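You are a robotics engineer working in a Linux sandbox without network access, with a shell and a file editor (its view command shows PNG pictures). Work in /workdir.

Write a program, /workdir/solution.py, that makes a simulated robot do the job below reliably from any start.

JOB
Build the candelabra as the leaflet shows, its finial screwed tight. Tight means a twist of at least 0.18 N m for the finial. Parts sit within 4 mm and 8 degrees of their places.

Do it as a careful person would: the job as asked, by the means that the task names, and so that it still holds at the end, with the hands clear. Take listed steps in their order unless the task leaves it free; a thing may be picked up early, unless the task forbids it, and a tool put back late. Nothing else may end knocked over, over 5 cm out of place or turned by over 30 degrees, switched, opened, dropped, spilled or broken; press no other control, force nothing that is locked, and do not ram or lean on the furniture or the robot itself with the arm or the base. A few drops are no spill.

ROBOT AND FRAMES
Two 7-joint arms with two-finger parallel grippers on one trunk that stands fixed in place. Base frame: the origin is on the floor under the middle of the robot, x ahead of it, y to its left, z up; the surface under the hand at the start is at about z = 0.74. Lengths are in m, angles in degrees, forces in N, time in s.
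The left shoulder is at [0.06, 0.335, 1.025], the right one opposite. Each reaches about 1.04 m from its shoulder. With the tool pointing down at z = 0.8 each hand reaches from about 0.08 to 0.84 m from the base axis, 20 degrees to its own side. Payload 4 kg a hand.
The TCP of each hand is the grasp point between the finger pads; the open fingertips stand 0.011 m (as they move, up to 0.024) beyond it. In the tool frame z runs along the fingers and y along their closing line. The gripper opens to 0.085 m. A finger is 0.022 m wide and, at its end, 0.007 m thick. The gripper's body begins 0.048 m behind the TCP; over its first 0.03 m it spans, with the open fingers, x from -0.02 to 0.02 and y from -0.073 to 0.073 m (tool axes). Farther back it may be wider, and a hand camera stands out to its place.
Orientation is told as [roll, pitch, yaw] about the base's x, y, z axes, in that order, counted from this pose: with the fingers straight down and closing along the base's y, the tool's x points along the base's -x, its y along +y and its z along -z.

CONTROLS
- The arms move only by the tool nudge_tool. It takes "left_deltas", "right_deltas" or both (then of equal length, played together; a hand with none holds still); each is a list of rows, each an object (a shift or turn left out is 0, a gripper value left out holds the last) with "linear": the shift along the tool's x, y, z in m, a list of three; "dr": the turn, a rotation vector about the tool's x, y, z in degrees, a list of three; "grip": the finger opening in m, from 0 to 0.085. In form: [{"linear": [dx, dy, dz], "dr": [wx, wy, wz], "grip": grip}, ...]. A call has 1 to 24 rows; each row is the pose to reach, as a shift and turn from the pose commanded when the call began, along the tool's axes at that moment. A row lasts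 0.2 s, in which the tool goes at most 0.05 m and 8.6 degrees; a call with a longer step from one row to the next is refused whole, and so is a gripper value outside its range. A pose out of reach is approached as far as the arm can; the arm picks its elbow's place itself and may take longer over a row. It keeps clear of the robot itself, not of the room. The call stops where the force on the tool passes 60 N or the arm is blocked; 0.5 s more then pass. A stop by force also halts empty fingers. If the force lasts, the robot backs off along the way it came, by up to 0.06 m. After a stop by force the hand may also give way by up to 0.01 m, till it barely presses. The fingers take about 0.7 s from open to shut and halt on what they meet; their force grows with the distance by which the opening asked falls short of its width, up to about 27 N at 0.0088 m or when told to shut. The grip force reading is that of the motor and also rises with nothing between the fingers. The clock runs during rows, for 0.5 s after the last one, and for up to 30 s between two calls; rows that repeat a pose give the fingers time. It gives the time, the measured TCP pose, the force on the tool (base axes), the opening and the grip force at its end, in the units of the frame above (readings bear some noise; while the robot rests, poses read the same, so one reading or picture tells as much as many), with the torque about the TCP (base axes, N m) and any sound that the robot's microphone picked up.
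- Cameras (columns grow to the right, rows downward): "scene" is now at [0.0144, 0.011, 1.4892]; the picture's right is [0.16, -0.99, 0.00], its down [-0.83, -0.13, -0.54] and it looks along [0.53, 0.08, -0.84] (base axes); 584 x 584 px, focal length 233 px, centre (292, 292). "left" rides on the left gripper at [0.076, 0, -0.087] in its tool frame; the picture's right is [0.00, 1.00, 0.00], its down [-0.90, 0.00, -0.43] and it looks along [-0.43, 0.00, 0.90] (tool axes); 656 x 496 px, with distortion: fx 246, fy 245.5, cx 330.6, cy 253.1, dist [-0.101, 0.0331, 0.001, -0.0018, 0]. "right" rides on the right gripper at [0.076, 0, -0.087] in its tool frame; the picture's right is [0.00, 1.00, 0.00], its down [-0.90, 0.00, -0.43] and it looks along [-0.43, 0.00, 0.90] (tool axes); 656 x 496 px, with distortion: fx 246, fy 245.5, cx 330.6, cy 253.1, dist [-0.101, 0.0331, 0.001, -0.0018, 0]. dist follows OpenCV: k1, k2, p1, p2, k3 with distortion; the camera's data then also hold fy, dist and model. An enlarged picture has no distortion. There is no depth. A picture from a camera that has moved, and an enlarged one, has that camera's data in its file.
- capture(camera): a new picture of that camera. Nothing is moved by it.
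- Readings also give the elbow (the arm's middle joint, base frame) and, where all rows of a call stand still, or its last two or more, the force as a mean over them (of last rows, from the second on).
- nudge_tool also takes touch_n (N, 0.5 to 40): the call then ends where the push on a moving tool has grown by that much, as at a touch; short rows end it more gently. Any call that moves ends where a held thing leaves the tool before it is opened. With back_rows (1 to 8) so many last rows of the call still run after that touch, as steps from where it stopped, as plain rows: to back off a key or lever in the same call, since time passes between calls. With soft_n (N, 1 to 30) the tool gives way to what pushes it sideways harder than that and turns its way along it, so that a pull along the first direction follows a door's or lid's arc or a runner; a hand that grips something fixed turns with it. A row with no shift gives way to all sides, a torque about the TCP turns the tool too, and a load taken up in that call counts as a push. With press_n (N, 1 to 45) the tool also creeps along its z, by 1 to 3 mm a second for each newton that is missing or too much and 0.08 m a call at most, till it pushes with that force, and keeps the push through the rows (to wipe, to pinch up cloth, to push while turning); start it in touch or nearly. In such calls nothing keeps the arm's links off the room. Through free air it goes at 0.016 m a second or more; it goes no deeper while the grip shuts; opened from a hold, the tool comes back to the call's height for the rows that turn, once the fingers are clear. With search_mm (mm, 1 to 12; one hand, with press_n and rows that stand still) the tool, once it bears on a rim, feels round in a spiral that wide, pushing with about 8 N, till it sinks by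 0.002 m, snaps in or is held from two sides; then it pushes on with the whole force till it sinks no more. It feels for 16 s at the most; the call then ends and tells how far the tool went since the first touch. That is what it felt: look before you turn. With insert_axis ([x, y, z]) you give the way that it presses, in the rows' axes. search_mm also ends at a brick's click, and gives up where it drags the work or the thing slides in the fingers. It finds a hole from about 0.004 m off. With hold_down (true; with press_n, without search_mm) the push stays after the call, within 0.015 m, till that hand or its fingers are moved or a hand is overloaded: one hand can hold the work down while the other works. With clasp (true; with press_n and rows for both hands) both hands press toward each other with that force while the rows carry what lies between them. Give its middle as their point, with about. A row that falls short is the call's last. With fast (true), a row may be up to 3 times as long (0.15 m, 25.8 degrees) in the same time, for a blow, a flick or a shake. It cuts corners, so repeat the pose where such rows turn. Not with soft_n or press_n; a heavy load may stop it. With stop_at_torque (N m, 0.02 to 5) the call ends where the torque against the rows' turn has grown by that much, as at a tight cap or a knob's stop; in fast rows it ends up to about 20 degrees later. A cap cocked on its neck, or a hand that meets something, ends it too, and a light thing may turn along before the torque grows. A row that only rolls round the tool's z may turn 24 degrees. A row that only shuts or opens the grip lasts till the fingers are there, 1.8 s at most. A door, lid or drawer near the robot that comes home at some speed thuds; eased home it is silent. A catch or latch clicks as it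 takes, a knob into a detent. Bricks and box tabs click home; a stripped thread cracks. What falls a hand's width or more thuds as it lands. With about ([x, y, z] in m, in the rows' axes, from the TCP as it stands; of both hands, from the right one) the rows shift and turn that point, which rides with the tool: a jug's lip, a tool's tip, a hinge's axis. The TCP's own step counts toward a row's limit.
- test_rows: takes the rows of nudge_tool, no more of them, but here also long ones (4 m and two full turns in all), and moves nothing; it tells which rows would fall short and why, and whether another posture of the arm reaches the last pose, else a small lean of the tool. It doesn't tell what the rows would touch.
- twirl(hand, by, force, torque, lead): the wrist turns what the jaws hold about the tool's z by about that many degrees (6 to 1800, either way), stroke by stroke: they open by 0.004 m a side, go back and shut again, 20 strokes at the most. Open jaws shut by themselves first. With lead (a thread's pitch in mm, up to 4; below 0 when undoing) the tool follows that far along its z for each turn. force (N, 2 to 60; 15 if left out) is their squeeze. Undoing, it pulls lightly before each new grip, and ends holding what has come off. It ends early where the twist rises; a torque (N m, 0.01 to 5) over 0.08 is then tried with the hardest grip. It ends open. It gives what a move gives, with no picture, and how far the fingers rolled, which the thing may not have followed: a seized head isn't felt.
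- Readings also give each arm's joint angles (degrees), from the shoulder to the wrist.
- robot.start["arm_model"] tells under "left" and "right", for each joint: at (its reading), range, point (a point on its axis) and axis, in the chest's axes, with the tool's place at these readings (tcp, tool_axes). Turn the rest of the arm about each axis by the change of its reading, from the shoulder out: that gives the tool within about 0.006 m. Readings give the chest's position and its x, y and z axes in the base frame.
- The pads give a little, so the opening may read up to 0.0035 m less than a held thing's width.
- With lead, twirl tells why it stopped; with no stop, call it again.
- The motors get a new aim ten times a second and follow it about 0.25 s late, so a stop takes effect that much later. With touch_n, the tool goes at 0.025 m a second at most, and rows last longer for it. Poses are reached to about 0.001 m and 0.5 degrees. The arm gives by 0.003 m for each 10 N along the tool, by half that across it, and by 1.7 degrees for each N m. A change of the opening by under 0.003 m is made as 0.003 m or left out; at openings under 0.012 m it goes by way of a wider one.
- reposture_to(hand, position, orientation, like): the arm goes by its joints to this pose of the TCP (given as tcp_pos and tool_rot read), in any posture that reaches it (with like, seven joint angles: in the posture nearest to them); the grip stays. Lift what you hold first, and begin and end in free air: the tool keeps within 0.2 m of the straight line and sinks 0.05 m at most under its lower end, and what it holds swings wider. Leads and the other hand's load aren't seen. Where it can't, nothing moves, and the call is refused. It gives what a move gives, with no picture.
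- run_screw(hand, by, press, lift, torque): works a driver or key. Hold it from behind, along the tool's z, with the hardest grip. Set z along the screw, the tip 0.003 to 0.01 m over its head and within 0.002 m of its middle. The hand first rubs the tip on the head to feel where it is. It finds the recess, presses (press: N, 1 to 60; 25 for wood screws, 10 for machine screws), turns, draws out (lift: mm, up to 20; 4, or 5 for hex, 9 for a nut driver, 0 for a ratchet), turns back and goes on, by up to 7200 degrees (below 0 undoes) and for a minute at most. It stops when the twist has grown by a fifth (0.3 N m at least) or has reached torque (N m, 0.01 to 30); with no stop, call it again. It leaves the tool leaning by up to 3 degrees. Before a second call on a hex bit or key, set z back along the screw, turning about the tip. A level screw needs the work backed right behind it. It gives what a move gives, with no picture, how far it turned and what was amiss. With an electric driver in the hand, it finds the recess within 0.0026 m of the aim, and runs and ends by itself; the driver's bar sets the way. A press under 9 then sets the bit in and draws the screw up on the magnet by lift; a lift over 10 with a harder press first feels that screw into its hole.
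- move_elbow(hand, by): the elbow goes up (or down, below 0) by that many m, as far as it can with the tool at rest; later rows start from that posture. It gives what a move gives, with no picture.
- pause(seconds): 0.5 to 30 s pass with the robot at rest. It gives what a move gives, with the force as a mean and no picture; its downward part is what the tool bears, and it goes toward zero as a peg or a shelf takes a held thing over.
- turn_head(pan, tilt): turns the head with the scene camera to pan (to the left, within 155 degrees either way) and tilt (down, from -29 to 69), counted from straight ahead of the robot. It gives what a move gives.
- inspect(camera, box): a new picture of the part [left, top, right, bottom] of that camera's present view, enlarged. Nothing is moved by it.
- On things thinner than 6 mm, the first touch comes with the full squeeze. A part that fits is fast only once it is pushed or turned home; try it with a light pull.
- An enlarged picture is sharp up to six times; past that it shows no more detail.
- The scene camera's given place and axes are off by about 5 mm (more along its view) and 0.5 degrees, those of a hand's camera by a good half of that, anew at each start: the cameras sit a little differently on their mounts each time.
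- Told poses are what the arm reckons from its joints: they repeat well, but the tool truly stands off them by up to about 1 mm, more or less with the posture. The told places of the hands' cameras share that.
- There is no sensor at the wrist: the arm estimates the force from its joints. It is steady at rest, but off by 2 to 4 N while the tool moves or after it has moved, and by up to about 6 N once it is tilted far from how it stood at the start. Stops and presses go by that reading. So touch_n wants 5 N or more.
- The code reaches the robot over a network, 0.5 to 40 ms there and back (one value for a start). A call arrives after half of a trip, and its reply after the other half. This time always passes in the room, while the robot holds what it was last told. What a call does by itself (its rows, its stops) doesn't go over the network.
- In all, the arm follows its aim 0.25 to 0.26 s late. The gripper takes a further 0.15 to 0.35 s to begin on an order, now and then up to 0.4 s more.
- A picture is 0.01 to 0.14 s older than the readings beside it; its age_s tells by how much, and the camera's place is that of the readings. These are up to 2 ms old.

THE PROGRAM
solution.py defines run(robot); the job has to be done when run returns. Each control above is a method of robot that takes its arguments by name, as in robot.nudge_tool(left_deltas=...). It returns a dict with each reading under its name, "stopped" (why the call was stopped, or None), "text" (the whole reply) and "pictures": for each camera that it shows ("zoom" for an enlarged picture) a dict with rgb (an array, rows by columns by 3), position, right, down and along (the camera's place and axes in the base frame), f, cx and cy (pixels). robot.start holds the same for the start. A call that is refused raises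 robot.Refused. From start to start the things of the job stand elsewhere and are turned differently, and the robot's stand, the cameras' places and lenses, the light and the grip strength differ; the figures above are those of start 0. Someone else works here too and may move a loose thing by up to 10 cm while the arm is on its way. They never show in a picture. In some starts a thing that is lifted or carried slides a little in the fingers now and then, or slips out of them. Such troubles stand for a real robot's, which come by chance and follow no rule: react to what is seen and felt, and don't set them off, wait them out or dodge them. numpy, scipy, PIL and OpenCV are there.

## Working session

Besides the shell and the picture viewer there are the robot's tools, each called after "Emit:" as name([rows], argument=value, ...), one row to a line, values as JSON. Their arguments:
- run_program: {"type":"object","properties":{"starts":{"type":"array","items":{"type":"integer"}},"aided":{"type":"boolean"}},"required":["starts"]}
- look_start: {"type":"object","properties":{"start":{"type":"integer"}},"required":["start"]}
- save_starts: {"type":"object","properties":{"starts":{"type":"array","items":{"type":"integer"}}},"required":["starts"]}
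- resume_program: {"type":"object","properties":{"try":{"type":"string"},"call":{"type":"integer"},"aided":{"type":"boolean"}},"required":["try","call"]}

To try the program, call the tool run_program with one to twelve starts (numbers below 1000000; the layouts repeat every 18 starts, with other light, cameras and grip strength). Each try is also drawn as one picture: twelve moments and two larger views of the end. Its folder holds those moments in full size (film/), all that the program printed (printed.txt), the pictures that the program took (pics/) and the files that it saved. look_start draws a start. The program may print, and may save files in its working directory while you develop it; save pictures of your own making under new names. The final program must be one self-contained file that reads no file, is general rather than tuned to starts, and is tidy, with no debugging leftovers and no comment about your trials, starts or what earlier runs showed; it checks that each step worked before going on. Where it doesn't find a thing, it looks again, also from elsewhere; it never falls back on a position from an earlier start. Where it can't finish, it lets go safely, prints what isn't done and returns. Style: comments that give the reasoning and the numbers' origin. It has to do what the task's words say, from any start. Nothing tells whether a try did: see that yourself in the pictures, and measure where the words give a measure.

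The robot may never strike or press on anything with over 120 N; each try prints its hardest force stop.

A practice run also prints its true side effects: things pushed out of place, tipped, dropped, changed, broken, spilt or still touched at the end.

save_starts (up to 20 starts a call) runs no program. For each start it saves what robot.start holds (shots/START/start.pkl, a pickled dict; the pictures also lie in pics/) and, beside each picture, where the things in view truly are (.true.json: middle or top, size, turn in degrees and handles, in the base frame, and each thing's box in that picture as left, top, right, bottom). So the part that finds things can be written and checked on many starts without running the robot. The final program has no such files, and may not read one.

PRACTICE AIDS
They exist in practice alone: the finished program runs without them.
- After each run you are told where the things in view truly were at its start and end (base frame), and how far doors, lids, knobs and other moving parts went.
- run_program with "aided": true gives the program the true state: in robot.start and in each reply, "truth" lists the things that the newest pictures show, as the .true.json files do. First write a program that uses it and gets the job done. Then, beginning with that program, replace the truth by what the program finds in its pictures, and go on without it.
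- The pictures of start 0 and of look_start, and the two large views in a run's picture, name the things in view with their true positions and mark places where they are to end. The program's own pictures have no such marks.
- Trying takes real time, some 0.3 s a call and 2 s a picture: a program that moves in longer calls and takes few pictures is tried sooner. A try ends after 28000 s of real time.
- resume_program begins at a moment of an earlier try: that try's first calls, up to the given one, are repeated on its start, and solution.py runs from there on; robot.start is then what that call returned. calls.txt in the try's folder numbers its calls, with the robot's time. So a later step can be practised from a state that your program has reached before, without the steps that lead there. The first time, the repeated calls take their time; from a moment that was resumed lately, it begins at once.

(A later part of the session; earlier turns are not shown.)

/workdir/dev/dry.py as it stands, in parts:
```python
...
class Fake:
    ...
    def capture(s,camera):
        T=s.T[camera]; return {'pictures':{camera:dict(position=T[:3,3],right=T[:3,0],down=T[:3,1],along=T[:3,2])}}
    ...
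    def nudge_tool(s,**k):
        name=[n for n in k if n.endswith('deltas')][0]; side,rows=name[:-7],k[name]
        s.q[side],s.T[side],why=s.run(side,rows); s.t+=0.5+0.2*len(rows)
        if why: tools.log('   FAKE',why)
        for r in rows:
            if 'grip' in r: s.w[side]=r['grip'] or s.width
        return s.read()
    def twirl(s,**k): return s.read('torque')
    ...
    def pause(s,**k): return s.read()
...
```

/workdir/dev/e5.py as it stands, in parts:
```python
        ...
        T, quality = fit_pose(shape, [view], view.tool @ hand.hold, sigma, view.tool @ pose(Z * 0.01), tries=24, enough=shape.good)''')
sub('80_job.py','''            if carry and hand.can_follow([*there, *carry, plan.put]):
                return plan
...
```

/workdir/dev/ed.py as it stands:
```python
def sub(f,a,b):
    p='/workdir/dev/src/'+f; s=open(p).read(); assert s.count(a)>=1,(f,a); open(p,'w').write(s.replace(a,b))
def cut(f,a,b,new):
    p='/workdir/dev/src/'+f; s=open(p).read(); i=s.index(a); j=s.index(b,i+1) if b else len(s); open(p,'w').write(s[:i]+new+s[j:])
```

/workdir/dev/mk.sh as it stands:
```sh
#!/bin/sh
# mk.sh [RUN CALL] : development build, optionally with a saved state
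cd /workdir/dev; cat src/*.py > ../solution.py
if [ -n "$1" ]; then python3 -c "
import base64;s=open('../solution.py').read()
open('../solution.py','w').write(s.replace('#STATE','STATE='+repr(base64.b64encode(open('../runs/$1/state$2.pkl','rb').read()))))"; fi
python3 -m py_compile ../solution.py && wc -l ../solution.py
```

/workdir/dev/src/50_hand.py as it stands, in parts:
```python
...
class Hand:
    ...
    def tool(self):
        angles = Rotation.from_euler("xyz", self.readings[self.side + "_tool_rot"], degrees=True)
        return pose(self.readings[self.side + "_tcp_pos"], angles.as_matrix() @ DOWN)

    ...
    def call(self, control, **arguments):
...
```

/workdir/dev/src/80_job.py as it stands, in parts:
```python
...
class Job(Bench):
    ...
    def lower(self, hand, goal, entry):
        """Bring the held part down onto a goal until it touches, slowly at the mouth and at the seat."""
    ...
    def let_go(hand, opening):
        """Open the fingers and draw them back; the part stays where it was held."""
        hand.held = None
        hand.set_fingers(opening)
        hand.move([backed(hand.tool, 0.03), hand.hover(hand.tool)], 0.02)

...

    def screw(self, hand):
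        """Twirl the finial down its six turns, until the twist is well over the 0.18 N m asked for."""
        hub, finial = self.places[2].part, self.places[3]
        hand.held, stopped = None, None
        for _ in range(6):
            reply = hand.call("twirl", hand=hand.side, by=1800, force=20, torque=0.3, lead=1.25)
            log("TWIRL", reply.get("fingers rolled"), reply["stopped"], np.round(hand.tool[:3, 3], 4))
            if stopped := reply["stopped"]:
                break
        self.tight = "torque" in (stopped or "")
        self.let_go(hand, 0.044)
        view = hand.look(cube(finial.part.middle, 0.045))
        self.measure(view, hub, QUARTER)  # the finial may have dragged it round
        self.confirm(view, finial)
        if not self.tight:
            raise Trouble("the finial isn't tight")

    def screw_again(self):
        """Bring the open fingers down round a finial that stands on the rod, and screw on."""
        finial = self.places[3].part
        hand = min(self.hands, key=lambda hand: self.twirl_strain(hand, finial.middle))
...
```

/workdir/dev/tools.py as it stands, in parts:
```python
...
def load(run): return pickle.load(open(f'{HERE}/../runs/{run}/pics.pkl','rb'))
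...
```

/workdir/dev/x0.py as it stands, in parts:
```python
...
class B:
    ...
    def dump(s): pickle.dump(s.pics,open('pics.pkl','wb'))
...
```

Emit:
resume_program(try="023_start39", call=134)

```text
start 39: the program ran to its end; ended at 399 s after 34 calls; force stops 0; side effects: cd finial is still touched; picture: runs/026_start39/film.png
truly, at the start (base frame, m): candelabra foot middle [0.452, 0.0, 0.814], turned -90.0 degrees; crystal ball middle [0.447, 0.234, 0.765], turned 168.0 degrees; arm hub middle [0.447, 0.131, 0.753], turned -59.0 degrees; candle arm middle [0.273, -0.189, 0.768], turned -104.0 degrees; drip dish middle [0.423, 0.491, 0.749], turned -106.0 degrees; taper candle middle [0.443, 0.328, 0.81], turned -84.0 degrees; candle arm middle [0.588, -0.278, 0.768], turned -110.0 degrees; drip dish middle [0.633, 0.053, 0.749], turned -119.0 degrees; taper candle middle [0.501, 0.334, 0.81], turned -84.0 degrees; candle arm middle [0.289, -0.017, 0.768], turned -16.0 degrees; drip dish middle [0.618, 0.454, 0.749], turned 165.0 degrees; taper candle middle [0.559, 0.34, 0.81], turned -84.0 degrees; candle arm middle [0.612, -0.025, 0.768], turned -177.0 degrees; drip dish middle [0.582, 0.247, 0.749], turned 86.0 degrees; taper candle middle [0.616, 0.345, 0.81], turned -84.0 degrees; finial middle [0.359, 0.225, 0.753], turned 131.0 degrees
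truly, at the end (base frame, m): candelabra foot middle [0.452, 0.0, 0.814], turned -90.0 degrees; crystal ball middle [0.452, 0.0, 0.825], turned -178.0 degrees; arm hub middle [0.452, 0.0, 0.863], turned -43.0 degrees; candle arm middle [0.273, -0.189, 0.768], turned -104.0 degrees; drip dish middle [0.423, 0.491, 0.749], turned -106.0 degrees; taper candle middle [0.443, 0.328, 0.81], turned -84.0 degrees; candle arm middle [0.588, -0.278, 0.768], turned -110.0 degrees; drip dish middle [0.633, 0.053, 0.749], turned -119.0 degrees; taper candle middle [0.501, 0.334, 0.81], turned -84.0 degrees; candle arm middle [0.289, -0.017, 0.768], turned -16.0 degrees; drip dish middle [0.618, 0.454, 0.749], turned 165.0 degrees; taper candle middle [0.559, 0.34, 0.81], turned -84.0 degrees; candle arm middle [0.612, -0.025, 0.768], turned -177.0 degrees; drip dish middle [0.582, 0.247, 0.749], turned 86.0 degrees; taper candle middle [0.616, 0.345, 0.81], turned -84.0 degrees; finial middle [0.452, 0.0, 0.906], turned -144.0 degrees
time: 369.0
left_tcp_pos: [0.4526, 0.0001, 0.9193]
left_tool_rot: [0.4, 0.3, 96.7]
left_wrist_force: [0.7, 1.1, 0.6]
left_mean force: [0.59, 1.22, 0.45]
left_ft_torque: [-0.2, 0.04, -0.11]
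left_gripper_width: 0.0382
left_finger_force: 0.1
left_joint angles: [27.5, 35.7, -20.3, 83.1, 12.5, 63.5, 33.4]
left_elbow: [0.2788, 0.2219, 1.3681]
right_tcp_pos: [0.2509, -0.7991, 1.1198]
right_tool_rot: [0.2, 0.0, 113.3]
right_wrist_force: [-1.4, 0.5, 0.4]
right_mean force: [-1.21, 0.49, 0.29]
right_ft_torque: [-0.16, -0.1, -0.05]
right_gripper_width: 0.0853
right_finger_force: 0.1
right_joint angles: [-66.4, 27.3, 2.8, 57.0, -1.1, 95.6, 2.1]
right_elbow: [0.133, -0.5101, 1.3979]
chest position: [-0.0, 0.0, 1.025]
chest axes: [[1.0, 0.0, 0.0], [0.0, 1.0, 0.0], [0.0, 0.0, 1.0]]
head pan, tilt: [2.9, 56.0]
fingers rolled: 425.0
strokes: 5
stopped: the twist at the wrist rose to the torque asked for
0.0256 [-0.25  0.03 -0.06]
[(97.7, np.float64(-0.13)), (99.2, np.float64(-0.12)), (100.7, np.float64(-0.01)), (102.2, np.float64(0.01)), (103.7, np.float64(-0.06)), (105.3, np.float64(-0.12)), (106.9, np.float64(0.03)), (108.3, np.float64(0.06)), (109.7, np.float64(0.0)), (111.2, np.float64(0.12)), (112.9, np.float64(0.08)), (114.4, np.float64(0.06)), (115.8, np.float64(0.03)), (117.3, np.float64(-0.03)), (119.0, np.float64(-0.02)), (120.4, np.float64(-0.03))]
```

```bash
cd /workdir; cat > solution.py <<'E'
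import numpy as np
def run(robot):
    s = "left"
    r = robot.nudge_tool(**{s+"_deltas":[{"grip":0.0}]})
    r = robot.pause(seconds=1); print(r[s+"_gripper_width"], r[s+"_ft_torque"], r[s+"_tool_rot"])
    for sign,n in ((-1,14),(1,44)):
        out=[]
        for k in range(n):
            q=robot.nudge_tool(**{s+"_deltas":[{"dr":[0,0,3*sign]}]})
            r = robot.pause(seconds=0.5); out.append(f'{r[s+"_tool_rot"][2]}:{r[s+"_ft_torque"][2]}')
            if "sound" in q["text"].lower() or q["stopped"]: out.append(q["text"][-100:])
        print(*out)
E
```

```text
(no output)
```

Emit:
resume_program(try="023_start39", call=134)

```text
start 39: the program ran to its end; ended at 471 s after 118 calls; force stops 0; side effects: cd finial is still touched; picture: runs/027_start39/film.png
truly, at the start (base frame, m): candelabra foot middle [0.452, 0.0, 0.814], turned -90.0 degrees; crystal ball middle [0.447, 0.234, 0.765], turned 168.0 degrees; arm hub middle [0.447, 0.131, 0.753], turned -59.0 degrees; candle arm middle [0.273, -0.189, 0.768], turned -104.0 degrees; drip dish middle [0.423, 0.491, 0.749], turned -106.0 degrees; taper candle middle [0.443, 0.328, 0.81], turned -84.0 degrees; candle arm middle [0.588, -0.278, 0.768], turned -110.0 degrees; drip dish middle [0.633, 0.053, 0.749], turned -119.0 degrees; taper candle middle [0.501, 0.334, 0.81], turned -84.0 degrees; candle arm middle [0.289, -0.017, 0.768], turned -16.0 degrees; drip dish middle [0.618, 0.454, 0.749], turned 165.0 degrees; taper candle middle [0.559, 0.34, 0.81], turned -84.0 degrees; candle arm middle [0.612, -0.025, 0.768], turned -177.0 degrees; drip dish middle [0.582, 0.247, 0.749], turned 86.0 degrees; taper candle middle [0.616, 0.345, 0.81], turned -84.0 degrees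; finial middle [0.359, 0.225, 0.753], turned 131.0 degrees
truly, at the end (base frame, m): candelabra foot middle [0.452, 0.0, 0.814], turned -91.0 degrees; crystal ball middle [0.452, 0.0, 0.825], turned 176.0 degrees; arm hub middle [0.452, 0.0, 0.863], turned -52.0 degrees; candle arm middle [0.273, -0.189, 0.768], turned -104.0 degrees; drip dish middle [0.423, 0.491, 0.749], turned -106.0 degrees; taper candle middle [0.443, 0.328, 0.81], turned -84.0 degrees; candle arm middle [0.588, -0.278, 0.768], turned -110.0 degrees; drip dish middle [0.633, 0.053, 0.749], turned -119.0 degrees; taper candle middle [0.501, 0.334, 0.81], turned -84.0 degrees; candle arm middle [0.289, -0.017, 0.768], turned -16.0 degrees; drip dish middle [0.618, 0.454, 0.749], turned 165.0 degrees; taper candle middle [0.559, 0.34, 0.81], turned -84.0 degrees; candle arm middle [0.612, -0.025, 0.768], turned -177.0 degrees; drip dish middle [0.582, 0.247, 0.749], turned 86.0 degrees; taper candle middle [0.616, 0.345, 0.81], turned -84.0 degrees; finial middle [0.452, 0.0, 0.906], turned 174.0 degrees
0.0256 [-0.25, 0.03, -0.06] [0.4, 0.3, 96.7]
99.2:-0.1 102.2:-0.11 105.3:0.01 108.2:-0.04 111.2:-0.16 114.4:-0.15 117.4:0.0 120.1:-0.02 123.3:0.0 126.2:0.07 129.3:0.06 132.4:0.03 135.6:-0.01 138.1:-0.06
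135.5:-0.06 132.6:-0.09 129.5:0.01 126.7:-0.04 123.5:0.01 120.4:-0.03 117.5:0.05 114.5:0.04 111.5:-0.04 108.6:-0.01 105.6:0.04 102.5:0.11 99.8:0.12 96.9:0.1 94.0:0.04 90.6:0.09 87.9:0.19 84.9:0.2 82.0:0.25 79.0:0.14 76.1:0.13 73.1:0.23 69.9:0.22 66.9:0.02 63.9:0.24 61.0:0.23 57.9:0.27 55.0:0.35 52.1:0.41 48.8:0.32 45.8:0.21 42.8:0.41 39.9:0.3 37.0:0.29 34.2:0.35 30.9:0.33 27.7:0.26 24.7:0.22 21.9:0.22 19.0:0.4 15.9:0.38 13.1:0.29 9.9:0.31 6.7:0.17
```

```bash
cd /workdir; cat > solution.py <<'E'
import numpy as np
def run(robot):
    s = "left"
    def truth():
        r = robot.capture(camera="scene")
        return [(t["name"][-6:], t["yaw"], t["centre"][2]) for t in r["truth"] if any(k in t["name"] for k in ("finial","foot","hub"))]
    print(truth())
    for tq in (0.3,0.3,0.35,0.4,0.45,0.5,0.6,0.7,0.9,1.2):
        r = robot.twirl(hand=s, by=90, force=20, torque=tq, lead=1.25)
        print(tq, r["text"].split("head pan")[1][20:].replace("\n"," | "), truth())
E
```

```text
(no output)
```

Emit:
resume_program(try="023_start39", call=134, aided=true)

```text
start 39: the program ran to its end; ended at 519 s after 21 calls; force stops 0; side effects: none; picture: runs/028_start39/film.png
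truly, at the start (base frame, m): candelabra foot middle [0.452, 0.0, 0.814], turned -90.0 degrees; crystal ball middle [0.447, 0.234, 0.765], turned 168.0 degrees; arm hub middle [0.447, 0.131, 0.753], turned -59.0 degrees; candle arm middle [0.273, -0.189, 0.768], turned -104.0 degrees; drip dish middle [0.423, 0.491, 0.749], turned -106.0 degrees; taper candle middle [0.443, 0.328, 0.81], turned -84.0 degrees; candle arm middle [0.588, -0.278, 0.768], turned -110.0 degrees; drip dish middle [0.633, 0.053, 0.749], turned -119.0 degrees; taper candle middle [0.501, 0.334, 0.81], turned -84.0 degrees; candle arm middle [0.289, -0.017, 0.768], turned -16.0 degrees; drip dish middle [0.618, 0.454, 0.749], turned 165.0 degrees; taper candle middle [0.559, 0.34, 0.81], turned -84.0 degrees; candle arm middle [0.612, -0.025, 0.768], turned -177.0 degrees; drip dish middle [0.582, 0.247, 0.749], turned 86.0 degrees; taper candle middle [0.616, 0.345, 0.81], turned -84.0 degrees; finial middle [0.359, 0.225, 0.753], turned 131.0 degrees
truly, at the end (base frame, m): candelabra foot middle [0.452, 0.0, 0.814], turned -90.0 degrees; crystal ball middle [0.452, 0.0, 0.825], turned 177.0 degrees; arm hub middle [0.452, 0.0, 0.863], turned -49.0 degrees; candle arm middle [0.273, -0.189, 0.768], turned -104.0 degrees; drip dish middle [0.423, 0.491, 0.749], turned -106.0 degrees; taper candle middle [0.443, 0.328, 0.81], turned -84.0 degrees; candle arm middle [0.588, -0.278, 0.768], turned -110.0 degrees; drip dish middle [0.633, 0.053, 0.749], turned -119.0 degrees; taper candle middle [0.501, 0.334, 0.81], turned -84.0 degrees; candle arm middle [0.289, -0.017, 0.768], turned -16.0 degrees; drip dish middle [0.618, 0.454, 0.749], turned 165.0 degrees; taper candle middle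 [0.559, 0.34, 0.81], turned -84.0 degrees; candle arm middle [0.612, -0.025, 0.768], turned -177.0 degrees; drip dish middle [0.582, 0.247, 0.749], turned 86.0 degrees; taper candle middle [0.616, 0.345, 0.81], turned -84.0 degrees; finial middle [0.452, 0.0, 0.906], turned 174.0 degrees
[('a foot', -90.0, 0.814), ('rm hub', -45.0, 0.863), ('finial', -168.0, 0.906)]
0.3 fingers rolled: 2.0 | strokes: 2 | stopped: the twist at the wrist rose to the torque asked for [('a foot', -90.0, 0.814), ('rm hub', -45.0, 0.863), ('finial', -170.0, 0.906)]
0.3 fingers rolled: 2.0 | strokes: 2 | stopped: the twist at the wrist rose to the torque asked for [('a foot', -90.0, 0.814), ('rm hub', -45.0, 0.863), ('finial', -174.0, 0.906)]
0.35 fingers rolled: 1.0 | strokes: 2 | stopped: the twist at the wrist rose to the torque asked for [('a foot', -90.0, 0.814), ('rm hub', -45.0, 0.863), ('finial', -177.0, 0.906)]
0.4 fingers rolled: 1.0 | strokes: 2 | stopped: the twist at the wrist rose to the torque asked for [('a foot', -90.0, 0.814), ('rm hub', -45.0, 0.863), ('finial', -177.0, 0.906)]
0.45 fingers rolled: 12.0 | strokes: 2 | stopped: the twist at the wrist rose to the torque asked for [('a foot', -90.0, 0.814), ('rm hub', -45.0, 0.863), ('finial', -174.0, 0.906)]
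0.5 fingers rolled: 90.0 | strokes: 2 [('a foot', -90.0, 0.814), ('rm hub', -47.0, 0.863), ('finial', 179.0, 0.906)]
0.6 fingers rolled: 90.0 | strokes: 2 [('a foot', -90.0, 0.814), ('rm hub', -48.0, 0.863), ('finial', 178.0, 0.906)]
0.7 fingers rolled: 90.0 | strokes: 2 [('a foot', -90.0, 0.814), ('rm hub', -48.0, 0.863), ('finial', 176.0, 0.906)]
0.9 fingers rolled: 90.0 | strokes: 2 [('a foot', -90.0, 0.814), ('rm hub', -49.0, 0.863), ('finial', 175.0, 0.906)]
1.2 fingers rolled: 90.0 | strokes: 2 [('a foot', -90.0, 0.814), ('rm hub', -49.0, 0.863), ('finial', 174.0, 0.906)]
```

```bash
cd /workdir; cat > solution.py <<'E'
import numpy as np, pickle
def run(robot):
    s = "left"
    def truth():
        r = robot.inspect(camera="left", box=[250,150,420,350])
        return [t["yaw"] for k in ("finial","hub") for t in r["truth"] if k in t["name"]]
    print(truth())
    r = robot.nudge_tool(**{s+"_deltas":[{"grip":0.0}]}); print(r[s+"_finger_force"])
    out=[]
    for sign,n in ((-1,70),(1,190),(-1,110)):
        for k in range(n):
            q=robot.nudge_tool(**{s+"_deltas":[{"dr":[0,0,.5*sign]}]})
            out.append((sign,q[s+"_tool_rot"][2],q[s+"_ft_torque"][2],q[s+"_gripper_width"],truth() if k%5==4 else None))
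    pickle.dump(out,open("curve.pkl","wb"))
E
```

```text
(no output)
```

Emit:
resume_program(try="023_start39", call=134, aided=true)

```text
start 39: the program ran to its end; ended at 634 s after 446 calls; force stops 0; side effects: cd finial is still touched; picture: runs/029_start39/film.png
truly, at the start (base frame, m): candelabra foot middle [0.452, 0.0, 0.814], turned -90.0 degrees; crystal ball middle [0.447, 0.234, 0.765], turned 168.0 degrees; arm hub middle [0.447, 0.131, 0.753], turned -59.0 degrees; candle arm middle [0.273, -0.189, 0.768], turned -104.0 degrees; drip dish middle [0.423, 0.491, 0.749], turned -106.0 degrees; taper candle middle [0.443, 0.328, 0.81], turned -84.0 degrees; candle arm middle [0.588, -0.278, 0.768], turned -110.0 degrees; drip dish middle [0.633, 0.053, 0.749], turned -119.0 degrees; taper candle middle [0.501, 0.334, 0.81], turned -84.0 degrees; candle arm middle [0.289, -0.017, 0.768], turned -16.0 degrees; drip dish middle [0.618, 0.454, 0.749], turned 165.0 degrees; taper candle middle [0.559, 0.34, 0.81], turned -84.0 degrees; candle arm middle [0.612, -0.025, 0.768], turned -177.0 degrees; drip dish middle [0.582, 0.247, 0.749], turned 86.0 degrees; taper candle middle [0.616, 0.345, 0.81], turned -84.0 degrees; finial middle [0.359, 0.225, 0.753], turned 131.0 degrees
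truly, at the end (base frame, m): candelabra foot middle [0.452, 0.0, 0.814], turned -90.0 degrees; crystal ball middle [0.452, 0.0, 0.825], turned -179.0 degrees; arm hub middle [0.452, 0.0, 0.863], turned -44.0 degrees; candle arm middle [0.273, -0.189, 0.768], turned -104.0 degrees; drip dish middle [0.423, 0.491, 0.749], turned -106.0 degrees; taper candle middle [0.443, 0.328, 0.81], turned -84.0 degrees; candle arm middle [0.588, -0.278, 0.768], turned -110.0 degrees; drip dish middle [0.633, 0.053, 0.749], turned -119.0 degrees; taper candle middle [0.501, 0.334, 0.81], turned -84.0 degrees; candle arm middle [0.289, -0.017, 0.768], turned -16.0 degrees; drip dish middle [0.618, 0.454, 0.749], turned 165.0 degrees; taper candle middle [0.559, 0.34, 0.81], turned -84.0 degrees; candle arm middle [0.612, -0.025, 0.768], turned -177.0 degrees; drip dish middle [0.582, 0.247, 0.749], turned 86.0 degrees; taper candle middle [0.616, 0.345, 0.81], turned -84.0 degrees; finial middle [0.452, 0.0, 0.906], turned -156.0 degrees
[-168.0, -45.0]
39.6
```

```bash
cd /workdir; python3 - <<'E'
import pickle,glob,numpy as np
o=pickle.load(open(sorted(glob.glob('runs/*/curve.pkl'))[-1],'rb'))
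for i in range(0,len(o),10):
    c=o[i:i+10]; print(c[0][0], round(np.mean([x[1] for x in c]),1), 'T %.2f sd %.2f'%(np.mean([x[2] for x in c]),np.std([x[2] for x in c])), c[-1][3], [x[4] for x in c if x[4]])
E
```

```text
-1 98.8 T -0.20 sd 0.06 0.0256 [[-166.0, -45.0], [-164.0, -44.0]]
-1 103.9 T -0.15 sd 0.04 0.0256 [[-162.0, -44.0], [-159.0, -43.0]]
-1 108.8 T -0.11 sd 0.02 0.0256 [[-157.0, -43.0], [-154.0, -42.0]]
-1 113.9 T -0.05 sd 0.02 0.0256 [[-152.0, -42.0], [-149.0, -42.0]]
-1 119.0 T -0.04 sd 0.02 0.0256 [[-147.0, -41.0], [-144.0, -41.0]]
-1 124.0 T -0.04 sd 0.03 0.0256 [[-142.0, -41.0], [-139.0, -41.0]]
-1 129.0 T -0.00 sd 0.04 0.0256 [[-136.0, -41.0], [-134.0, -41.0]]
1 128.7 T 0.05 sd 0.02 0.0256 [[-136.0, -41.0], [-138.0, -41.0]]
1 123.9 T 0.06 sd 0.04 0.0256 [[-141.0, -41.0], [-143.0, -41.0]]
1 119.0 T 0.06 sd 0.04 0.0256 [[-145.0, -41.0], [-148.0, -41.0]]
1 114.0 T 0.15 sd 0.04 0.0256 [[-150.0, -42.0], [-152.0, -42.0]]
1 109.1 T 0.14 sd 0.02 0.0256 [[-155.0, -42.0], [-157.0, -43.0]]
1 104.1 T 0.14 sd 0.03 0.0256 [[-160.0, -43.0], [-162.0, -44.0]]
1 99.1 T 0.14 sd 0.04 0.0256 [[-164.0, -44.0], [-166.0, -45.0]]
1 94.2 T 0.24 sd 0.06 0.0256 [[-168.0, -46.0], [-170.0, -46.0]]
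1 89.2 T 0.25 sd 0.05 0.0256 [[-171.0, -47.0], [-172.0, -47.0]]
1 84.3 T 0.31 sd 0.05 0.0256 [[-174.0, -48.0], [-175.0, -49.0]]
1 79.6 T 0.39 sd 0.03 0.0256 [[-177.0, -50.0], [-178.0, -50.0]]
1 74.5 T 0.39 sd 0.03 0.0256 [[-180.0, -51.0], [179.0, -52.0]]
1 69.5 T 0.37 sd 0.03 0.0256 [[178.0, -52.0], [177.0, -53.0]]
1 64.4 T 0.26 sd 0.06 0.0256 [[176.0, -53.0], [176.0, -53.0]]
1 59.3 T 0.26 sd 0.05 0.0256 [[175.0, -54.0], [175.0, -54.0]]
1 54.6 T 0.42 sd 0.05 0.0256 [[174.0, -54.0], [173.0, -55.0]]
1 49.6 T 0.52 sd 0.04 0.0256 [[172.0, -55.0], [171.0, -56.0]]
1 44.6 T 0.40 sd 0.08 0.0256 [[170.0, -56.0], [170.0, -57.0]]
1 39.4 T 0.33 sd 0.03 0.0256 [[169.0, -57.0], [169.0, -57.0]]
-1 38.6 T -0.25 sd 0.16 0.0256 [[169.0, -57.0], [170.0, -56.0]]
-1 43.4 T -0.30 sd 0.09 0.0256 [[172.0, -56.0], [173.0, -55.0]]
-1 48.4 T -0.30 sd 0.05 0.0256 [[174.0, -54.0], [176.0, -54.0]]
-1 53.7 T -0.32 sd 0.07 0.0256 [[177.0, -53.0], [178.0, -52.0]]
-1 58.8 T -0.21 sd 0.04 0.0256 [[179.0, -52.0], [179.0, -52.0]]
-1 63.7 T -0.22 sd 0.06 0.0256 [[-180.0, -51.0], [-178.0, -51.0]]
-1 68.7 T -0.32 sd 0.03 0.0256 [[-177.0, -50.0], [-175.0, -49.0]]
-1 73.8 T -0.30 sd 0.05 0.0256 [[-173.0, -48.0], [-170.0, -48.0]]
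-1 78.8 T -0.19 sd 0.04 0.0256 [[-168.0, -47.0], [-165.0, -46.0]]
-1 83.9 T -0.16 sd 0.03 0.0256 [[-163.0, -46.0], [-161.0, -45.0]]
-1 88.9 T -0.18 sd 0.04 0.0256 [[-158.0, -45.0], [-156.0, -44.0]]
```

```bash
cd /workdir/dev; cat > /tmp/e.py <<'E'
from ed import *
cut('80_job.py','''    def screw(self, hand):''','''        self.let_go(hand, 0.044)''','''    def screw(self, hand):
        """Twirl the finial down its six turns of 1.25 mm, and tighten it.

        The twist that the arm reckons is off by up to 0.15 N m. So a stop at 0.3 counts as the seat
        only if it comes again at once, and a last stroke to 0.45 makes sure of the 0.18 asked for.
        """
        hub, finial = self.places[2].part, self.places[3]
        hand.held = None
        for _ in range(7):
            reply = hand.call("twirl", hand=hand.side, by=1800, force=20, torque=0.3, lead=1.25)
            log("TWIRL", reply.get("fingers rolled"), reply["stopped"], np.round(hand.tool[:3, 3], 4))
            if reply["stopped"] and "torque" not in reply["stopped"]:
                break
            if reply["stopped"] and abs(reply["fingers rolled"]) < 45:
                reply = hand.call("twirl", hand=hand.side, by=90, force=20, torque=0.45, lead=1.25)
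                log("TWIRL last", reply.get("fingers rolled"), reply["stopped"], reply["text"].split("strokes")[1][:150].replace("\\n", " "))
                self.tight = True
                break
''')
E
PYTHONPATH=. python3 /tmp/e.py; ./mk.sh
```

```text
2130 ../solution.py
```

Emit:
run_program(starts=[38,40,41,42,43,44,45,46])

```text
start 38: the program ran to its end; ended at 1173 s after 657 calls; force stops 0; side effects: none; picture: runs/030_start38/film.png
truly, at the start (base frame, m): candelabra foot middle [0.518, -0.009, 0.814], turned 17.0 degrees; crystal ball middle [0.592, 0.165, 0.765], turned 147.0 degrees; arm hub middle [0.841, -0.104, 0.753], turned -170.0 degrees; candle arm middle [0.499, -0.326, 0.778], turned -99.0 degrees; drip dish middle [0.466, 0.15, 0.749], turned -13.0 degrees; taper candle middle [0.487, 0.305, 0.81], turned -88.0 degrees; candle arm middle [0.561, -0.336, 0.778], turned -99.0 degrees; drip dish middle [0.739, 0.391, 0.749], turned 88.0 degrees; taper candle middle [0.545, 0.307, 0.81], turned -88.0 degrees; candle arm middle [0.662, -0.404, 0.774], turned 73.0 degrees; drip dish middle [0.732, 0.021, 0.749], turned -12.0 degrees; taper candle middle [0.603, 0.31, 0.81], turned -88.0 degrees; candle arm middle [0.624, -0.155, 0.768], turned 7.0 degrees; drip dish middle [0.858, 0.115, 0.749], turned -174.0 degrees; taper candle middle [0.661, 0.312, 0.81], turned -88.0 degrees; finial middle [0.66, -0.08, 0.753], turned 91.0 degrees
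truly, at the end (base frame, m): candelabra foot middle [0.518, -0.009, 0.814], turned 17.0 degrees; crystal ball middle [0.519, -0.008, 0.825], turned 134.0 degrees; arm hub middle [0.519, -0.009, 0.863], turned -41.0 degrees; candle arm middle [0.572, -0.056, 0.885], turned -41.0 degrees; drip dish middle [0.436, 0.065, 0.898], turned -18.0 degrees; taper candle middle [0.593, 0.076, 0.958], turned -109.0 degrees; candle arm middle [0.471, -0.062, 0.885], turned -131.0 degrees; drip dish middle [0.445, -0.093, 0.898], turned 34.0 degrees; taper candle middle [0.434, 0.066, 0.958], turned -112.0 degrees; candle arm middle [0.465, 0.039, 0.885], turned 139.0 degrees; drip dish middle [0.592, 0.075, 0.898], turned 1.0 degrees; taper candle middle [0.444, -0.093, 0.958], turned -132.0 degrees; candle arm middle [0.566, 0.045, 0.885], turned 49.0 degrees; drip dish middle [0.603, -0.082, 0.898], turned 168.0 degrees; taper candle middle [0.604, -0.083, 0.958], turned -120.0 degrees; finial middle [0.518, -0.009, 0.906], turned -111.0 degrees
Looking again: no free way for the right hand
Looking again: the right hand didn't arrive: stopped in row 4 (right hand): the held thing left the tool; the commanded pose is now the measured one
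Looking again: the foot isn't where it was
Looking again: the right hand didn't arrive: stopped in row 3 (right hand): the held thing left the tool; the commanded pose is now the measured one
The candelabra is built.

start 40: the program ran to its end; ended at 1199 s after 665 calls; force stops 0; side effects: none; picture: runs/030_start40/film.png
truly, at the start (base frame, m): candelabra foot middle [0.697, -0.01, 0.814], turned 1.0 degrees; crystal ball middle [0.412, 0.12, 0.765], turned -84.0 degrees; arm hub middle [0.527, -0.163, 0.753], turned 88.0 degrees; candle arm middle [0.515, -0.103, 0.753], turned 158.0 degrees; drip dish middle [0.495, 0.415, 0.749], turned -144.0 degrees; taper candle middle [0.328, 0.251, 0.81], turned -72.0 degrees; candle arm middle [0.354, -0.142, 0.768], turned -85.0 degrees; drip dish middle [0.547, 0.057, 0.749], turned 137.0 degrees; taper candle middle [0.383, 0.268, 0.81], turned -72.0 degrees; candle arm middle [0.623, -0.418, 0.768], turned 69.0 degrees; drip dish middle [0.756, 0.184, 0.749], turned -36.0 degrees; taper candle middle [0.438, 0.286, 0.81], turned -72.0 degrees; candle arm middle [0.362, -0.007, 0.753], turned -20.0 degrees; drip dish middle [0.618, 0.241, 0.749], turned -59.0 degrees; taper candle middle [0.493, 0.304, 0.81], turned -72.0 degrees; finial middle [0.604, 0.394, 0.753], turned -138.0 degrees
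truly, at the end (base frame, m): candelabra foot middle [0.619, -0.026, 0.814], turned 5.0 degrees; crystal ball middle [0.619, -0.026, 0.825], turned -91.0 degrees; arm hub middle [0.619, -0.026, 0.863], turned 50.0 degrees; candle arm middle [0.665, 0.028, 0.885], turned 50.0 degrees; drip dish middle [0.692, 0.059, 0.898], turned -129.0 degrees; taper candle middle [0.546, -0.112, 0.958], turned -110.0 degrees; candle arm middle [0.573, -0.08, 0.885], turned -130.0 degrees; drip dish middle [0.534, 0.046, 0.898], turned 132.0 degrees; taper candle middle [0.704, -0.099, 0.958], turned -127.0 degrees; candle arm middle [0.673, -0.072, 0.885], turned -40.0 degrees; drip dish middle [0.546, -0.11, 0.898], turned -76.0 degrees; taper candle middle [0.692, 0.06, 0.958], turned -43.0 degrees; candle arm middle [0.564, 0.02, 0.885], turned 140.0 degrees; drip dish middle [0.703, -0.098, 0.898], turned -84.0 degrees; taper candle middle [0.532, 0.046, 0.958], turned -105.0 degrees; finial middle [0.619, -0.026, 0.906], turned -149.0 degrees
Looking again: the foot isn't where it was
The candelabra is built.

start 41: the program ran to its end; ended at 898 s after 506 calls; force stops 0; side effects: none; picture: runs/030_start41/film.png
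truly, at the start (base frame, m): candelabra foot middle [0.455, 0.011, 0.814], turned -92.0 degrees; crystal ball middle [0.375, 0.521, 0.765], turned -91.0 degrees; arm hub middle [0.45, 0.163, 0.753], turned -146.0 degrees; candle arm middle [0.429, -0.291, 0.755], turned -39.0 degrees; drip dish middle [0.277, 0.236, 0.749], turned -137.0 degrees; taper candle middle [0.31, 0.42, 0.81], turned -89.0 degrees; candle arm middle [0.249, -0.286, 0.768], turned 75.0 degrees; drip dish middle [0.317, 0.114, 0.749], turned -36.0 degrees; taper candle middle [0.368, 0.421, 0.81], turned -89.0 degrees; candle arm middle [0.321, -0.02, 0.768], turned -117.0 degrees; drip dish middle [0.461, 0.334, 0.749], turned -144.0 degrees; taper candle middle [0.426, 0.422, 0.81], turned -89.0 degrees; candle arm middle [0.573, -0.05, 0.768], turned 84.0 degrees; drip dish middle [0.661, 0.224, 0.749], turned 4.0 degrees; taper candle middle [0.484, 0.423, 0.81], turned -89.0 degrees; finial middle [0.669, 0.106, 0.753], turned -143.0 degrees
truly, at the end (base frame, m): candelabra foot middle [0.455, 0.011, 0.814], turned -92.0 degrees; crystal ball middle [0.454, 0.011, 0.825], turned 180.0 degrees; arm hub middle [0.454, 0.011, 0.863], turned -146.0 degrees; candle arm middle [0.494, -0.049, 0.885], turned -56.0 degrees; drip dish middle [0.392, 0.103, 0.898], turned -147.0 degrees; taper candle middle [0.517, -0.084, 0.958], turned -118.0 degrees; candle arm middle [0.514, 0.051, 0.885], turned 34.0 degrees; drip dish middle [0.516, -0.082, 0.898], turned -77.0 degrees; taper candle middle [0.391, 0.104, 0.958], turned -131.0 degrees; candle arm middle [0.395, -0.029, 0.885], turned -146.0 degrees; drip dish middle [0.363, -0.051, 0.898], turned 166.0 degrees; taper candle middle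 [0.548, 0.074, 0.958], turned -121.0 degrees; candle arm middle [0.415, 0.07, 0.885], turned 124.0 degrees; drip dish middle [0.547, 0.072, 0.898], turned -13.0 degrees; taper candle middle [0.36, -0.052, 0.958], turned -154.0 degrees; finial middle [0.455, 0.011, 0.906], turned -160.0 degrees
The candelabra is built.

start 42: the program ran to its end; ended at 851 s after 463 calls; force stops 0; side effects: none; picture: runs/030_start42/film.png
truly, at the start (base frame, m): candelabra foot middle [0.37, -0.046, 0.814], turned 124.0 degrees; crystal ball middle [0.665, 0.016, 0.765], turned 109.0 degrees; arm hub middle [0.568, 0.017, 0.753], turned -110.0 degrees; candle arm middle [0.318, -0.333, 0.768], turned -67.0 degrees; drip dish middle [0.365, 0.238, 0.749], turned 50.0 degrees; taper candle middle [0.344, 0.403, 0.81], turned -94.0 degrees; candle arm middle [0.444, -0.279, 0.778], turned -114.0 degrees; drip dish middle [0.657, 0.213, 0.749], turned 116.0 degrees; taper candle middle [0.402, 0.398, 0.81], turned -94.0 degrees; candle arm middle [0.567, -0.336, 0.77], turned 110.0 degrees; drip dish middle [0.525, 0.271, 0.749], turned 127.0 degrees; taper candle middle [0.46, 0.394, 0.81], turned -94.0 degrees; candle arm middle [0.624, -0.094, 0.768], turned 139.0 degrees; drip dish middle [0.56, 0.111, 0.749], turned -90.0 degrees; taper candle middle [0.518, 0.39, 0.81], turned -94.0 degrees; finial middle [0.727, 0.094, 0.753], turned 99.0 degrees
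truly, at the end (base frame, m): candelabra foot middle [0.37, -0.046, 0.814], turned 124.0 degrees; crystal ball middle [0.37, -0.046, 0.825], turned 44.0 degrees; arm hub middle [0.37, -0.047, 0.863], turned 180.0 degrees; candle arm middle [0.441, -0.047, 0.885], turned 0.0 degrees; drip dish middle [0.481, -0.047, 0.898], turned 22.0 degrees; taper candle middle [0.37, -0.16, 0.958], turned -167.0 degrees; candle arm middle [0.37, -0.118, 0.885], turned -90.0 degrees; drip dish middle [0.259, -0.047, 0.898], turned 65.0 degrees; taper candle middle [0.483, -0.048, 0.958], turned -149.0 degrees; candle arm middle [0.37, 0.025, 0.885], turned 90.0 degrees; drip dish middle [0.37, -0.159, 0.898], turned 78.0 degrees; taper candle middle [0.37, 0.066, 0.958], turned -145.0 degrees; candle arm middle [0.299, -0.047, 0.885], turned 180.0 degrees; drip dish middle [0.371, 0.065, 0.898], turned -68.0 degrees; taper candle middle [0.257, -0.046, 0.958], turned -157.0 degrees; finial middle [0.37, -0.046, 0.906], turned 95.0 degrees
The candelabra is built.

start 43: the program ran to its end; ended at 906 s after 501 calls; force stops 0; side effects: none; picture: runs/030_start43/film.png
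truly, at the start (base frame, m): candelabra foot middle [0.509, 0.043, 0.814], turned 36.0 degrees; crystal ball middle [0.377, -0.099, 0.765], turned 96.0 degrees; arm hub middle [0.434, 0.437, 0.753], turned 77.0 degrees; candle arm middle [0.418, -0.2, 0.773], turned -173.0 degrees; drip dish middle [0.522, 0.27, 0.749], turned -54.0 degrees; taper candle middle [0.375, 0.36, 0.81], turned -90.0 degrees; candle arm middle [0.689, 0.009, 0.768], turned -79.0 degrees; drip dish middle [0.339, 0.199, 0.749], turned 139.0 degrees; taper candle middle [0.433, 0.36, 0.81], turned -90.0 degrees; candle arm middle [0.344, 0.055, 0.768], turned -174.0 degrees; drip dish middle [0.618, 0.215, 0.749], turned -88.0 degrees; taper candle middle [0.491, 0.36, 0.81], turned -90.0 degrees; candle arm middle [0.567, -0.383, 0.768], turned 117.0 degrees; drip dish middle [0.735, 0.107, 0.749], turned 180.0 degrees; taper candle middle [0.549, 0.36, 0.81], turned -90.0 degrees; finial middle [0.649, -0.17, 0.753], turned -135.0 degrees
truly, at the end (base frame, m): candelabra foot middle [0.51, 0.043, 0.814], turned 36.0 degrees; crystal ball middle [0.509, 0.043, 0.825], turned 105.0 degrees; arm hub middle [0.51, 0.043, 0.863], turned 34.0 degrees; candle arm middle [0.569, 0.083, 0.885], turned 34.0 degrees; drip dish middle [0.449, 0.135, 0.898], turned -71.0 degrees; taper candle middle [0.573, -0.051, 0.958], turned -31.0 degrees; candle arm middle [0.47, 0.102, 0.885], turned 124.0 degrees; drip dish middle [0.418, -0.018, 0.898], turned 123.0 degrees; taper candle middle [0.447, 0.137, 0.958], turned -125.0 degrees; candle arm middle [0.451, 0.003, 0.885], turned -146.0 degrees; drip dish middle [0.603, 0.105, 0.898], turned -93.0 degrees; taper candle middle [0.604, 0.106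, 0.958], turned -108.0 degrees; candle arm middle [0.55, -0.016, 0.885], turned -56.0 degrees; drip dish middle [0.572, -0.05, 0.898], turned 159.0 degrees; taper candle middle [0.416, -0.02, 0.958], turned -144.0 degrees; finial middle [0.51, 0.043, 0.906], turned 171.0 degrees
Looking again: the left hand didn't arrive: stopped in row 2 (left hand): the held thing left the tool; the commanded pose is now the measured one
The candelabra is built.

start 44: the program ran to its end; ended at 813 s after 459 calls; force stops 0; side effects: none; picture: runs/030_start44/film.png
truly, at the start (base frame, m): candelabra foot middle [0.617, 0.034, 0.814], turned -93.0 degrees; crystal ball middle [0.443, 0.211, 0.765], turned -129.0 degrees; arm hub middle [0.904, 0.236, 0.753], turned 88.0 degrees; candle arm middle [0.447, -0.234, 0.772], turned 17.0 degrees; drip dish middle [0.407, 0.302, 0.749], turned 180.0 degrees; taper candle middle [0.439, 0.378, 0.81], turned -73.0 degrees; candle arm middle [0.576, -0.16, 0.773], turned 3.0 degrees; drip dish middle [0.559, 0.177, 0.749], turned 78.0 degrees; taper candle middle [0.494, 0.395, 0.81], turned -73.0 degrees; candle arm middle [0.683, -0.304, 0.768], turned 175.0 degrees; drip dish middle [0.56, 0.275, 0.749], turned -50.0 degrees; taper candle middle [0.55, 0.411, 0.81], turned -73.0 degrees; candle arm middle [0.77, 0.24, 0.768], turned 114.0 degrees; drip dish middle [0.758, 0.112, 0.749], turned 10.0 degrees; taper candle middle [0.605, 0.428, 0.81], turned -73.0 degrees; finial middle [0.693, 0.292, 0.753], turned -81.0 degrees
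truly, at the end (base frame, m): candelabra foot middle [0.617, 0.034, 0.814], turned -93.0 degrees; crystal ball middle [0.617, 0.034, 0.825], turned -105.0 degrees; arm hub middle [0.618, 0.034, 0.863], turned 129.0 degrees; candle arm middle [0.562, -0.011, 0.885], turned -141.0 degrees; drip dish middle [0.687, -0.052, 0.898], turned 106.0 degrees; taper candle middle [0.705, 0.105, 0.958], turned -113.0 degrees; candle arm middle [0.673, 0.079, 0.885], turned 39.0 degrees; drip dish middle [0.531, -0.036, 0.898], turned 27.0 degrees; taper candle middle [0.53, -0.037, 0.958], turned -114.0 degrees; candle arm middle [0.663, -0.022, 0.885], turned -51.0 degrees; drip dish middle [0.704, 0.104, 0.898], turned 10.0 degrees; taper candle middle [0.548, 0.123, 0.958], turned -96.0 degrees; candle arm middle [0.573, 0.09, 0.885], turned 129.0 degrees; drip dish middle [0.549, 0.12, 0.898], turned 19.0 degrees; taper candle middle [0.688, -0.054, 0.958], turned -93.0 degrees; finial middle [0.617, 0.034, 0.906], turned -130.0 degrees
The candelabra is built.

start 45: the program ran to its end; ended at 1310 s after 836 calls; force stops 0; side effects: none; picture: runs/030_start45/film.png
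truly, at the start (base frame, m): candelabra foot middle [0.606, 0.048, 0.814], turned 89.0 degrees; crystal ball middle [0.384, 0.34, 0.765], turned 168.0 degrees; arm hub middle [0.46, 0.162, 0.753], turned -125.0 degrees; candle arm middle [0.677, -0.129, 0.768], turned 110.0 degrees; drip dish middle [0.669, 0.295, 0.749], turned 121.0 degrees; taper candle middle [0.425, 0.41, 0.81], turned -90.0 degrees; candle arm middle [0.465, -0.287, 0.772], turned 86.0 degrees; drip dish middle [0.457, 0.535, 0.749], turned -19.0 degrees; taper candle middle [0.483, 0.41, 0.81], turned -90.0 degrees; candle arm middle [0.449, -0.042, 0.768], turned 40.0 degrees; drip dish middle [0.55, 0.286, 0.749], turned -149.0 degrees; taper candle middle [0.541, 0.41, 0.81], turned -90.0 degrees; candle arm middle [0.573, -0.212, 0.758], turned 65.0 degrees; drip dish middle [0.781, 0.102, 0.749], turned -10.0 degrees; taper candle middle [0.599, 0.41, 0.81], turned -90.0 degrees; finial middle [0.793, 0.338, 0.753], turned -142.0 degrees
truly, at the end (base frame, m): candelabra foot middle [0.674, 0.111, 0.814], turned 90.0 degrees; crystal ball middle [0.674, 0.112, 0.825], turned 136.0 degrees; arm hub middle [0.674, 0.111, 0.863], turned -155.0 degrees; candle arm middle [0.644, 0.176, 0.885], turned 115.0 degrees; drip dish middle [0.628, 0.212, 0.899], turned 122.0 degrees; taper candle middle [0.425, 0.41, 0.81], turned -90.0 degrees; candle arm middle [0.739, 0.141, 0.885], turned 25.0 degrees; drip dish middle [0.775, 0.159, 0.899], turned -31.0 degrees; taper candle middle [0.483, 0.41, 0.81], turned -90.0 degrees; candle arm middle [0.609, 0.081, 0.885], turned -155.0 degrees; drip dish middle [0.573, 0.064, 0.899], turned -175.0 degrees; taper candle middle [0.541, 0.41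, 0.81], turned -90.0 degrees; candle arm middle [0.704, 0.046, 0.885], turned -65.0 degrees; drip dish middle [0.781, 0.102, 0.749], turned -10.0 degrees; taper candle middle [0.599, 0.41, 0.81], turned -90.0 degrees; finial middle [0.674, 0.111, 0.906], turned 29.0 degrees
Looking again: no finial can be taken
Looking again: no dish can be taken
Looking again: no dish can be taken
Looking again: no dish can be taken
Looking again: the dish isn't where it was
Looking again: no dish can be taken
Not done: place the dish, place the candle, place the candle, place the candle, place the candle.

start 46: the program ran to its end; ended at 910 s after 511 calls; force stops 0; side effects: none; picture: runs/030_start46/film.png
truly, at the start (base frame, m): candelabra foot middle [0.491, -0.033, 0.814], turned -98.0 degrees; crystal ball middle [0.515, 0.142, 0.765], turned 42.0 degrees; arm hub middle [0.816, 0.204, 0.753], turned 146.0 degrees; candle arm middle [0.328, -0.231, 0.769], turned 166.0 degrees; drip dish middle [0.565, 0.238, 0.749], turned 126.0 degrees; taper candle middle [0.425, 0.362, 0.81], turned -90.0 degrees; candle arm middle [0.427, -0.245, 0.778], turned -92.0 degrees; drip dish middle [0.337, 0.194, 0.749], turned 78.0 degrees; taper candle middle [0.483, 0.362, 0.81], turned -90.0 degrees; candle arm middle [0.336, -0.114, 0.768], turned 152.0 degrees; drip dish middle [0.623, -0.028, 0.749], turned 160.0 degrees; taper candle middle [0.541, 0.362, 0.81], turned -90.0 degrees; candle arm middle [0.637, -0.31, 0.768], turned 85.0 degrees; drip dish middle [0.703, 0.123, 0.749], turned -53.0 degrees; taper candle middle [0.599, 0.362, 0.81], turned -90.0 degrees; finial middle [0.413, 0.204, 0.753], turned -119.0 degrees
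truly, at the end (base frame, m): candelabra foot middle [0.491, -0.033, 0.814], turned -98.0 degrees; crystal ball middle [0.49, -0.033, 0.825], turned -16.0 degrees; arm hub middle [0.49, -0.033, 0.863], turned 144.0 degrees; candle arm middle [0.448, -0.091, 0.885], turned -126.0 degrees; drip dish middle [0.557, 0.056, 0.898], turned 110.0 degrees; taper candle middle [0.423, -0.124, 0.958], turned -135.0 degrees; candle arm middle [0.548, -0.076, 0.885], turned -36.0 degrees; drip dish middle [0.58, -0.099, 0.898], turned 35.0 degrees; taper candle middle [0.557, 0.058, 0.958], turned -117.0 degrees; candle arm middle [0.433, 0.009, 0.885], turned 144.0 degrees; drip dish middle [0.424, -0.122, 0.898], turned 154.0 degrees; taper candle middle [0.399, 0.033, 0.958], turned -127.0 degrees; candle arm middle [0.533, 0.024, 0.885], turned 54.0 degrees; drip dish middle [0.401, 0.032, 0.898], turned -79.0 degrees; taper candle middle [0.581, -0.1, 0.958], turned -145.0 degrees; finial middle [0.491, -0.033, 0.906], turned 155.0 degrees
Looking again: the fingers didn't close on the finial
The candelabra is built.
```

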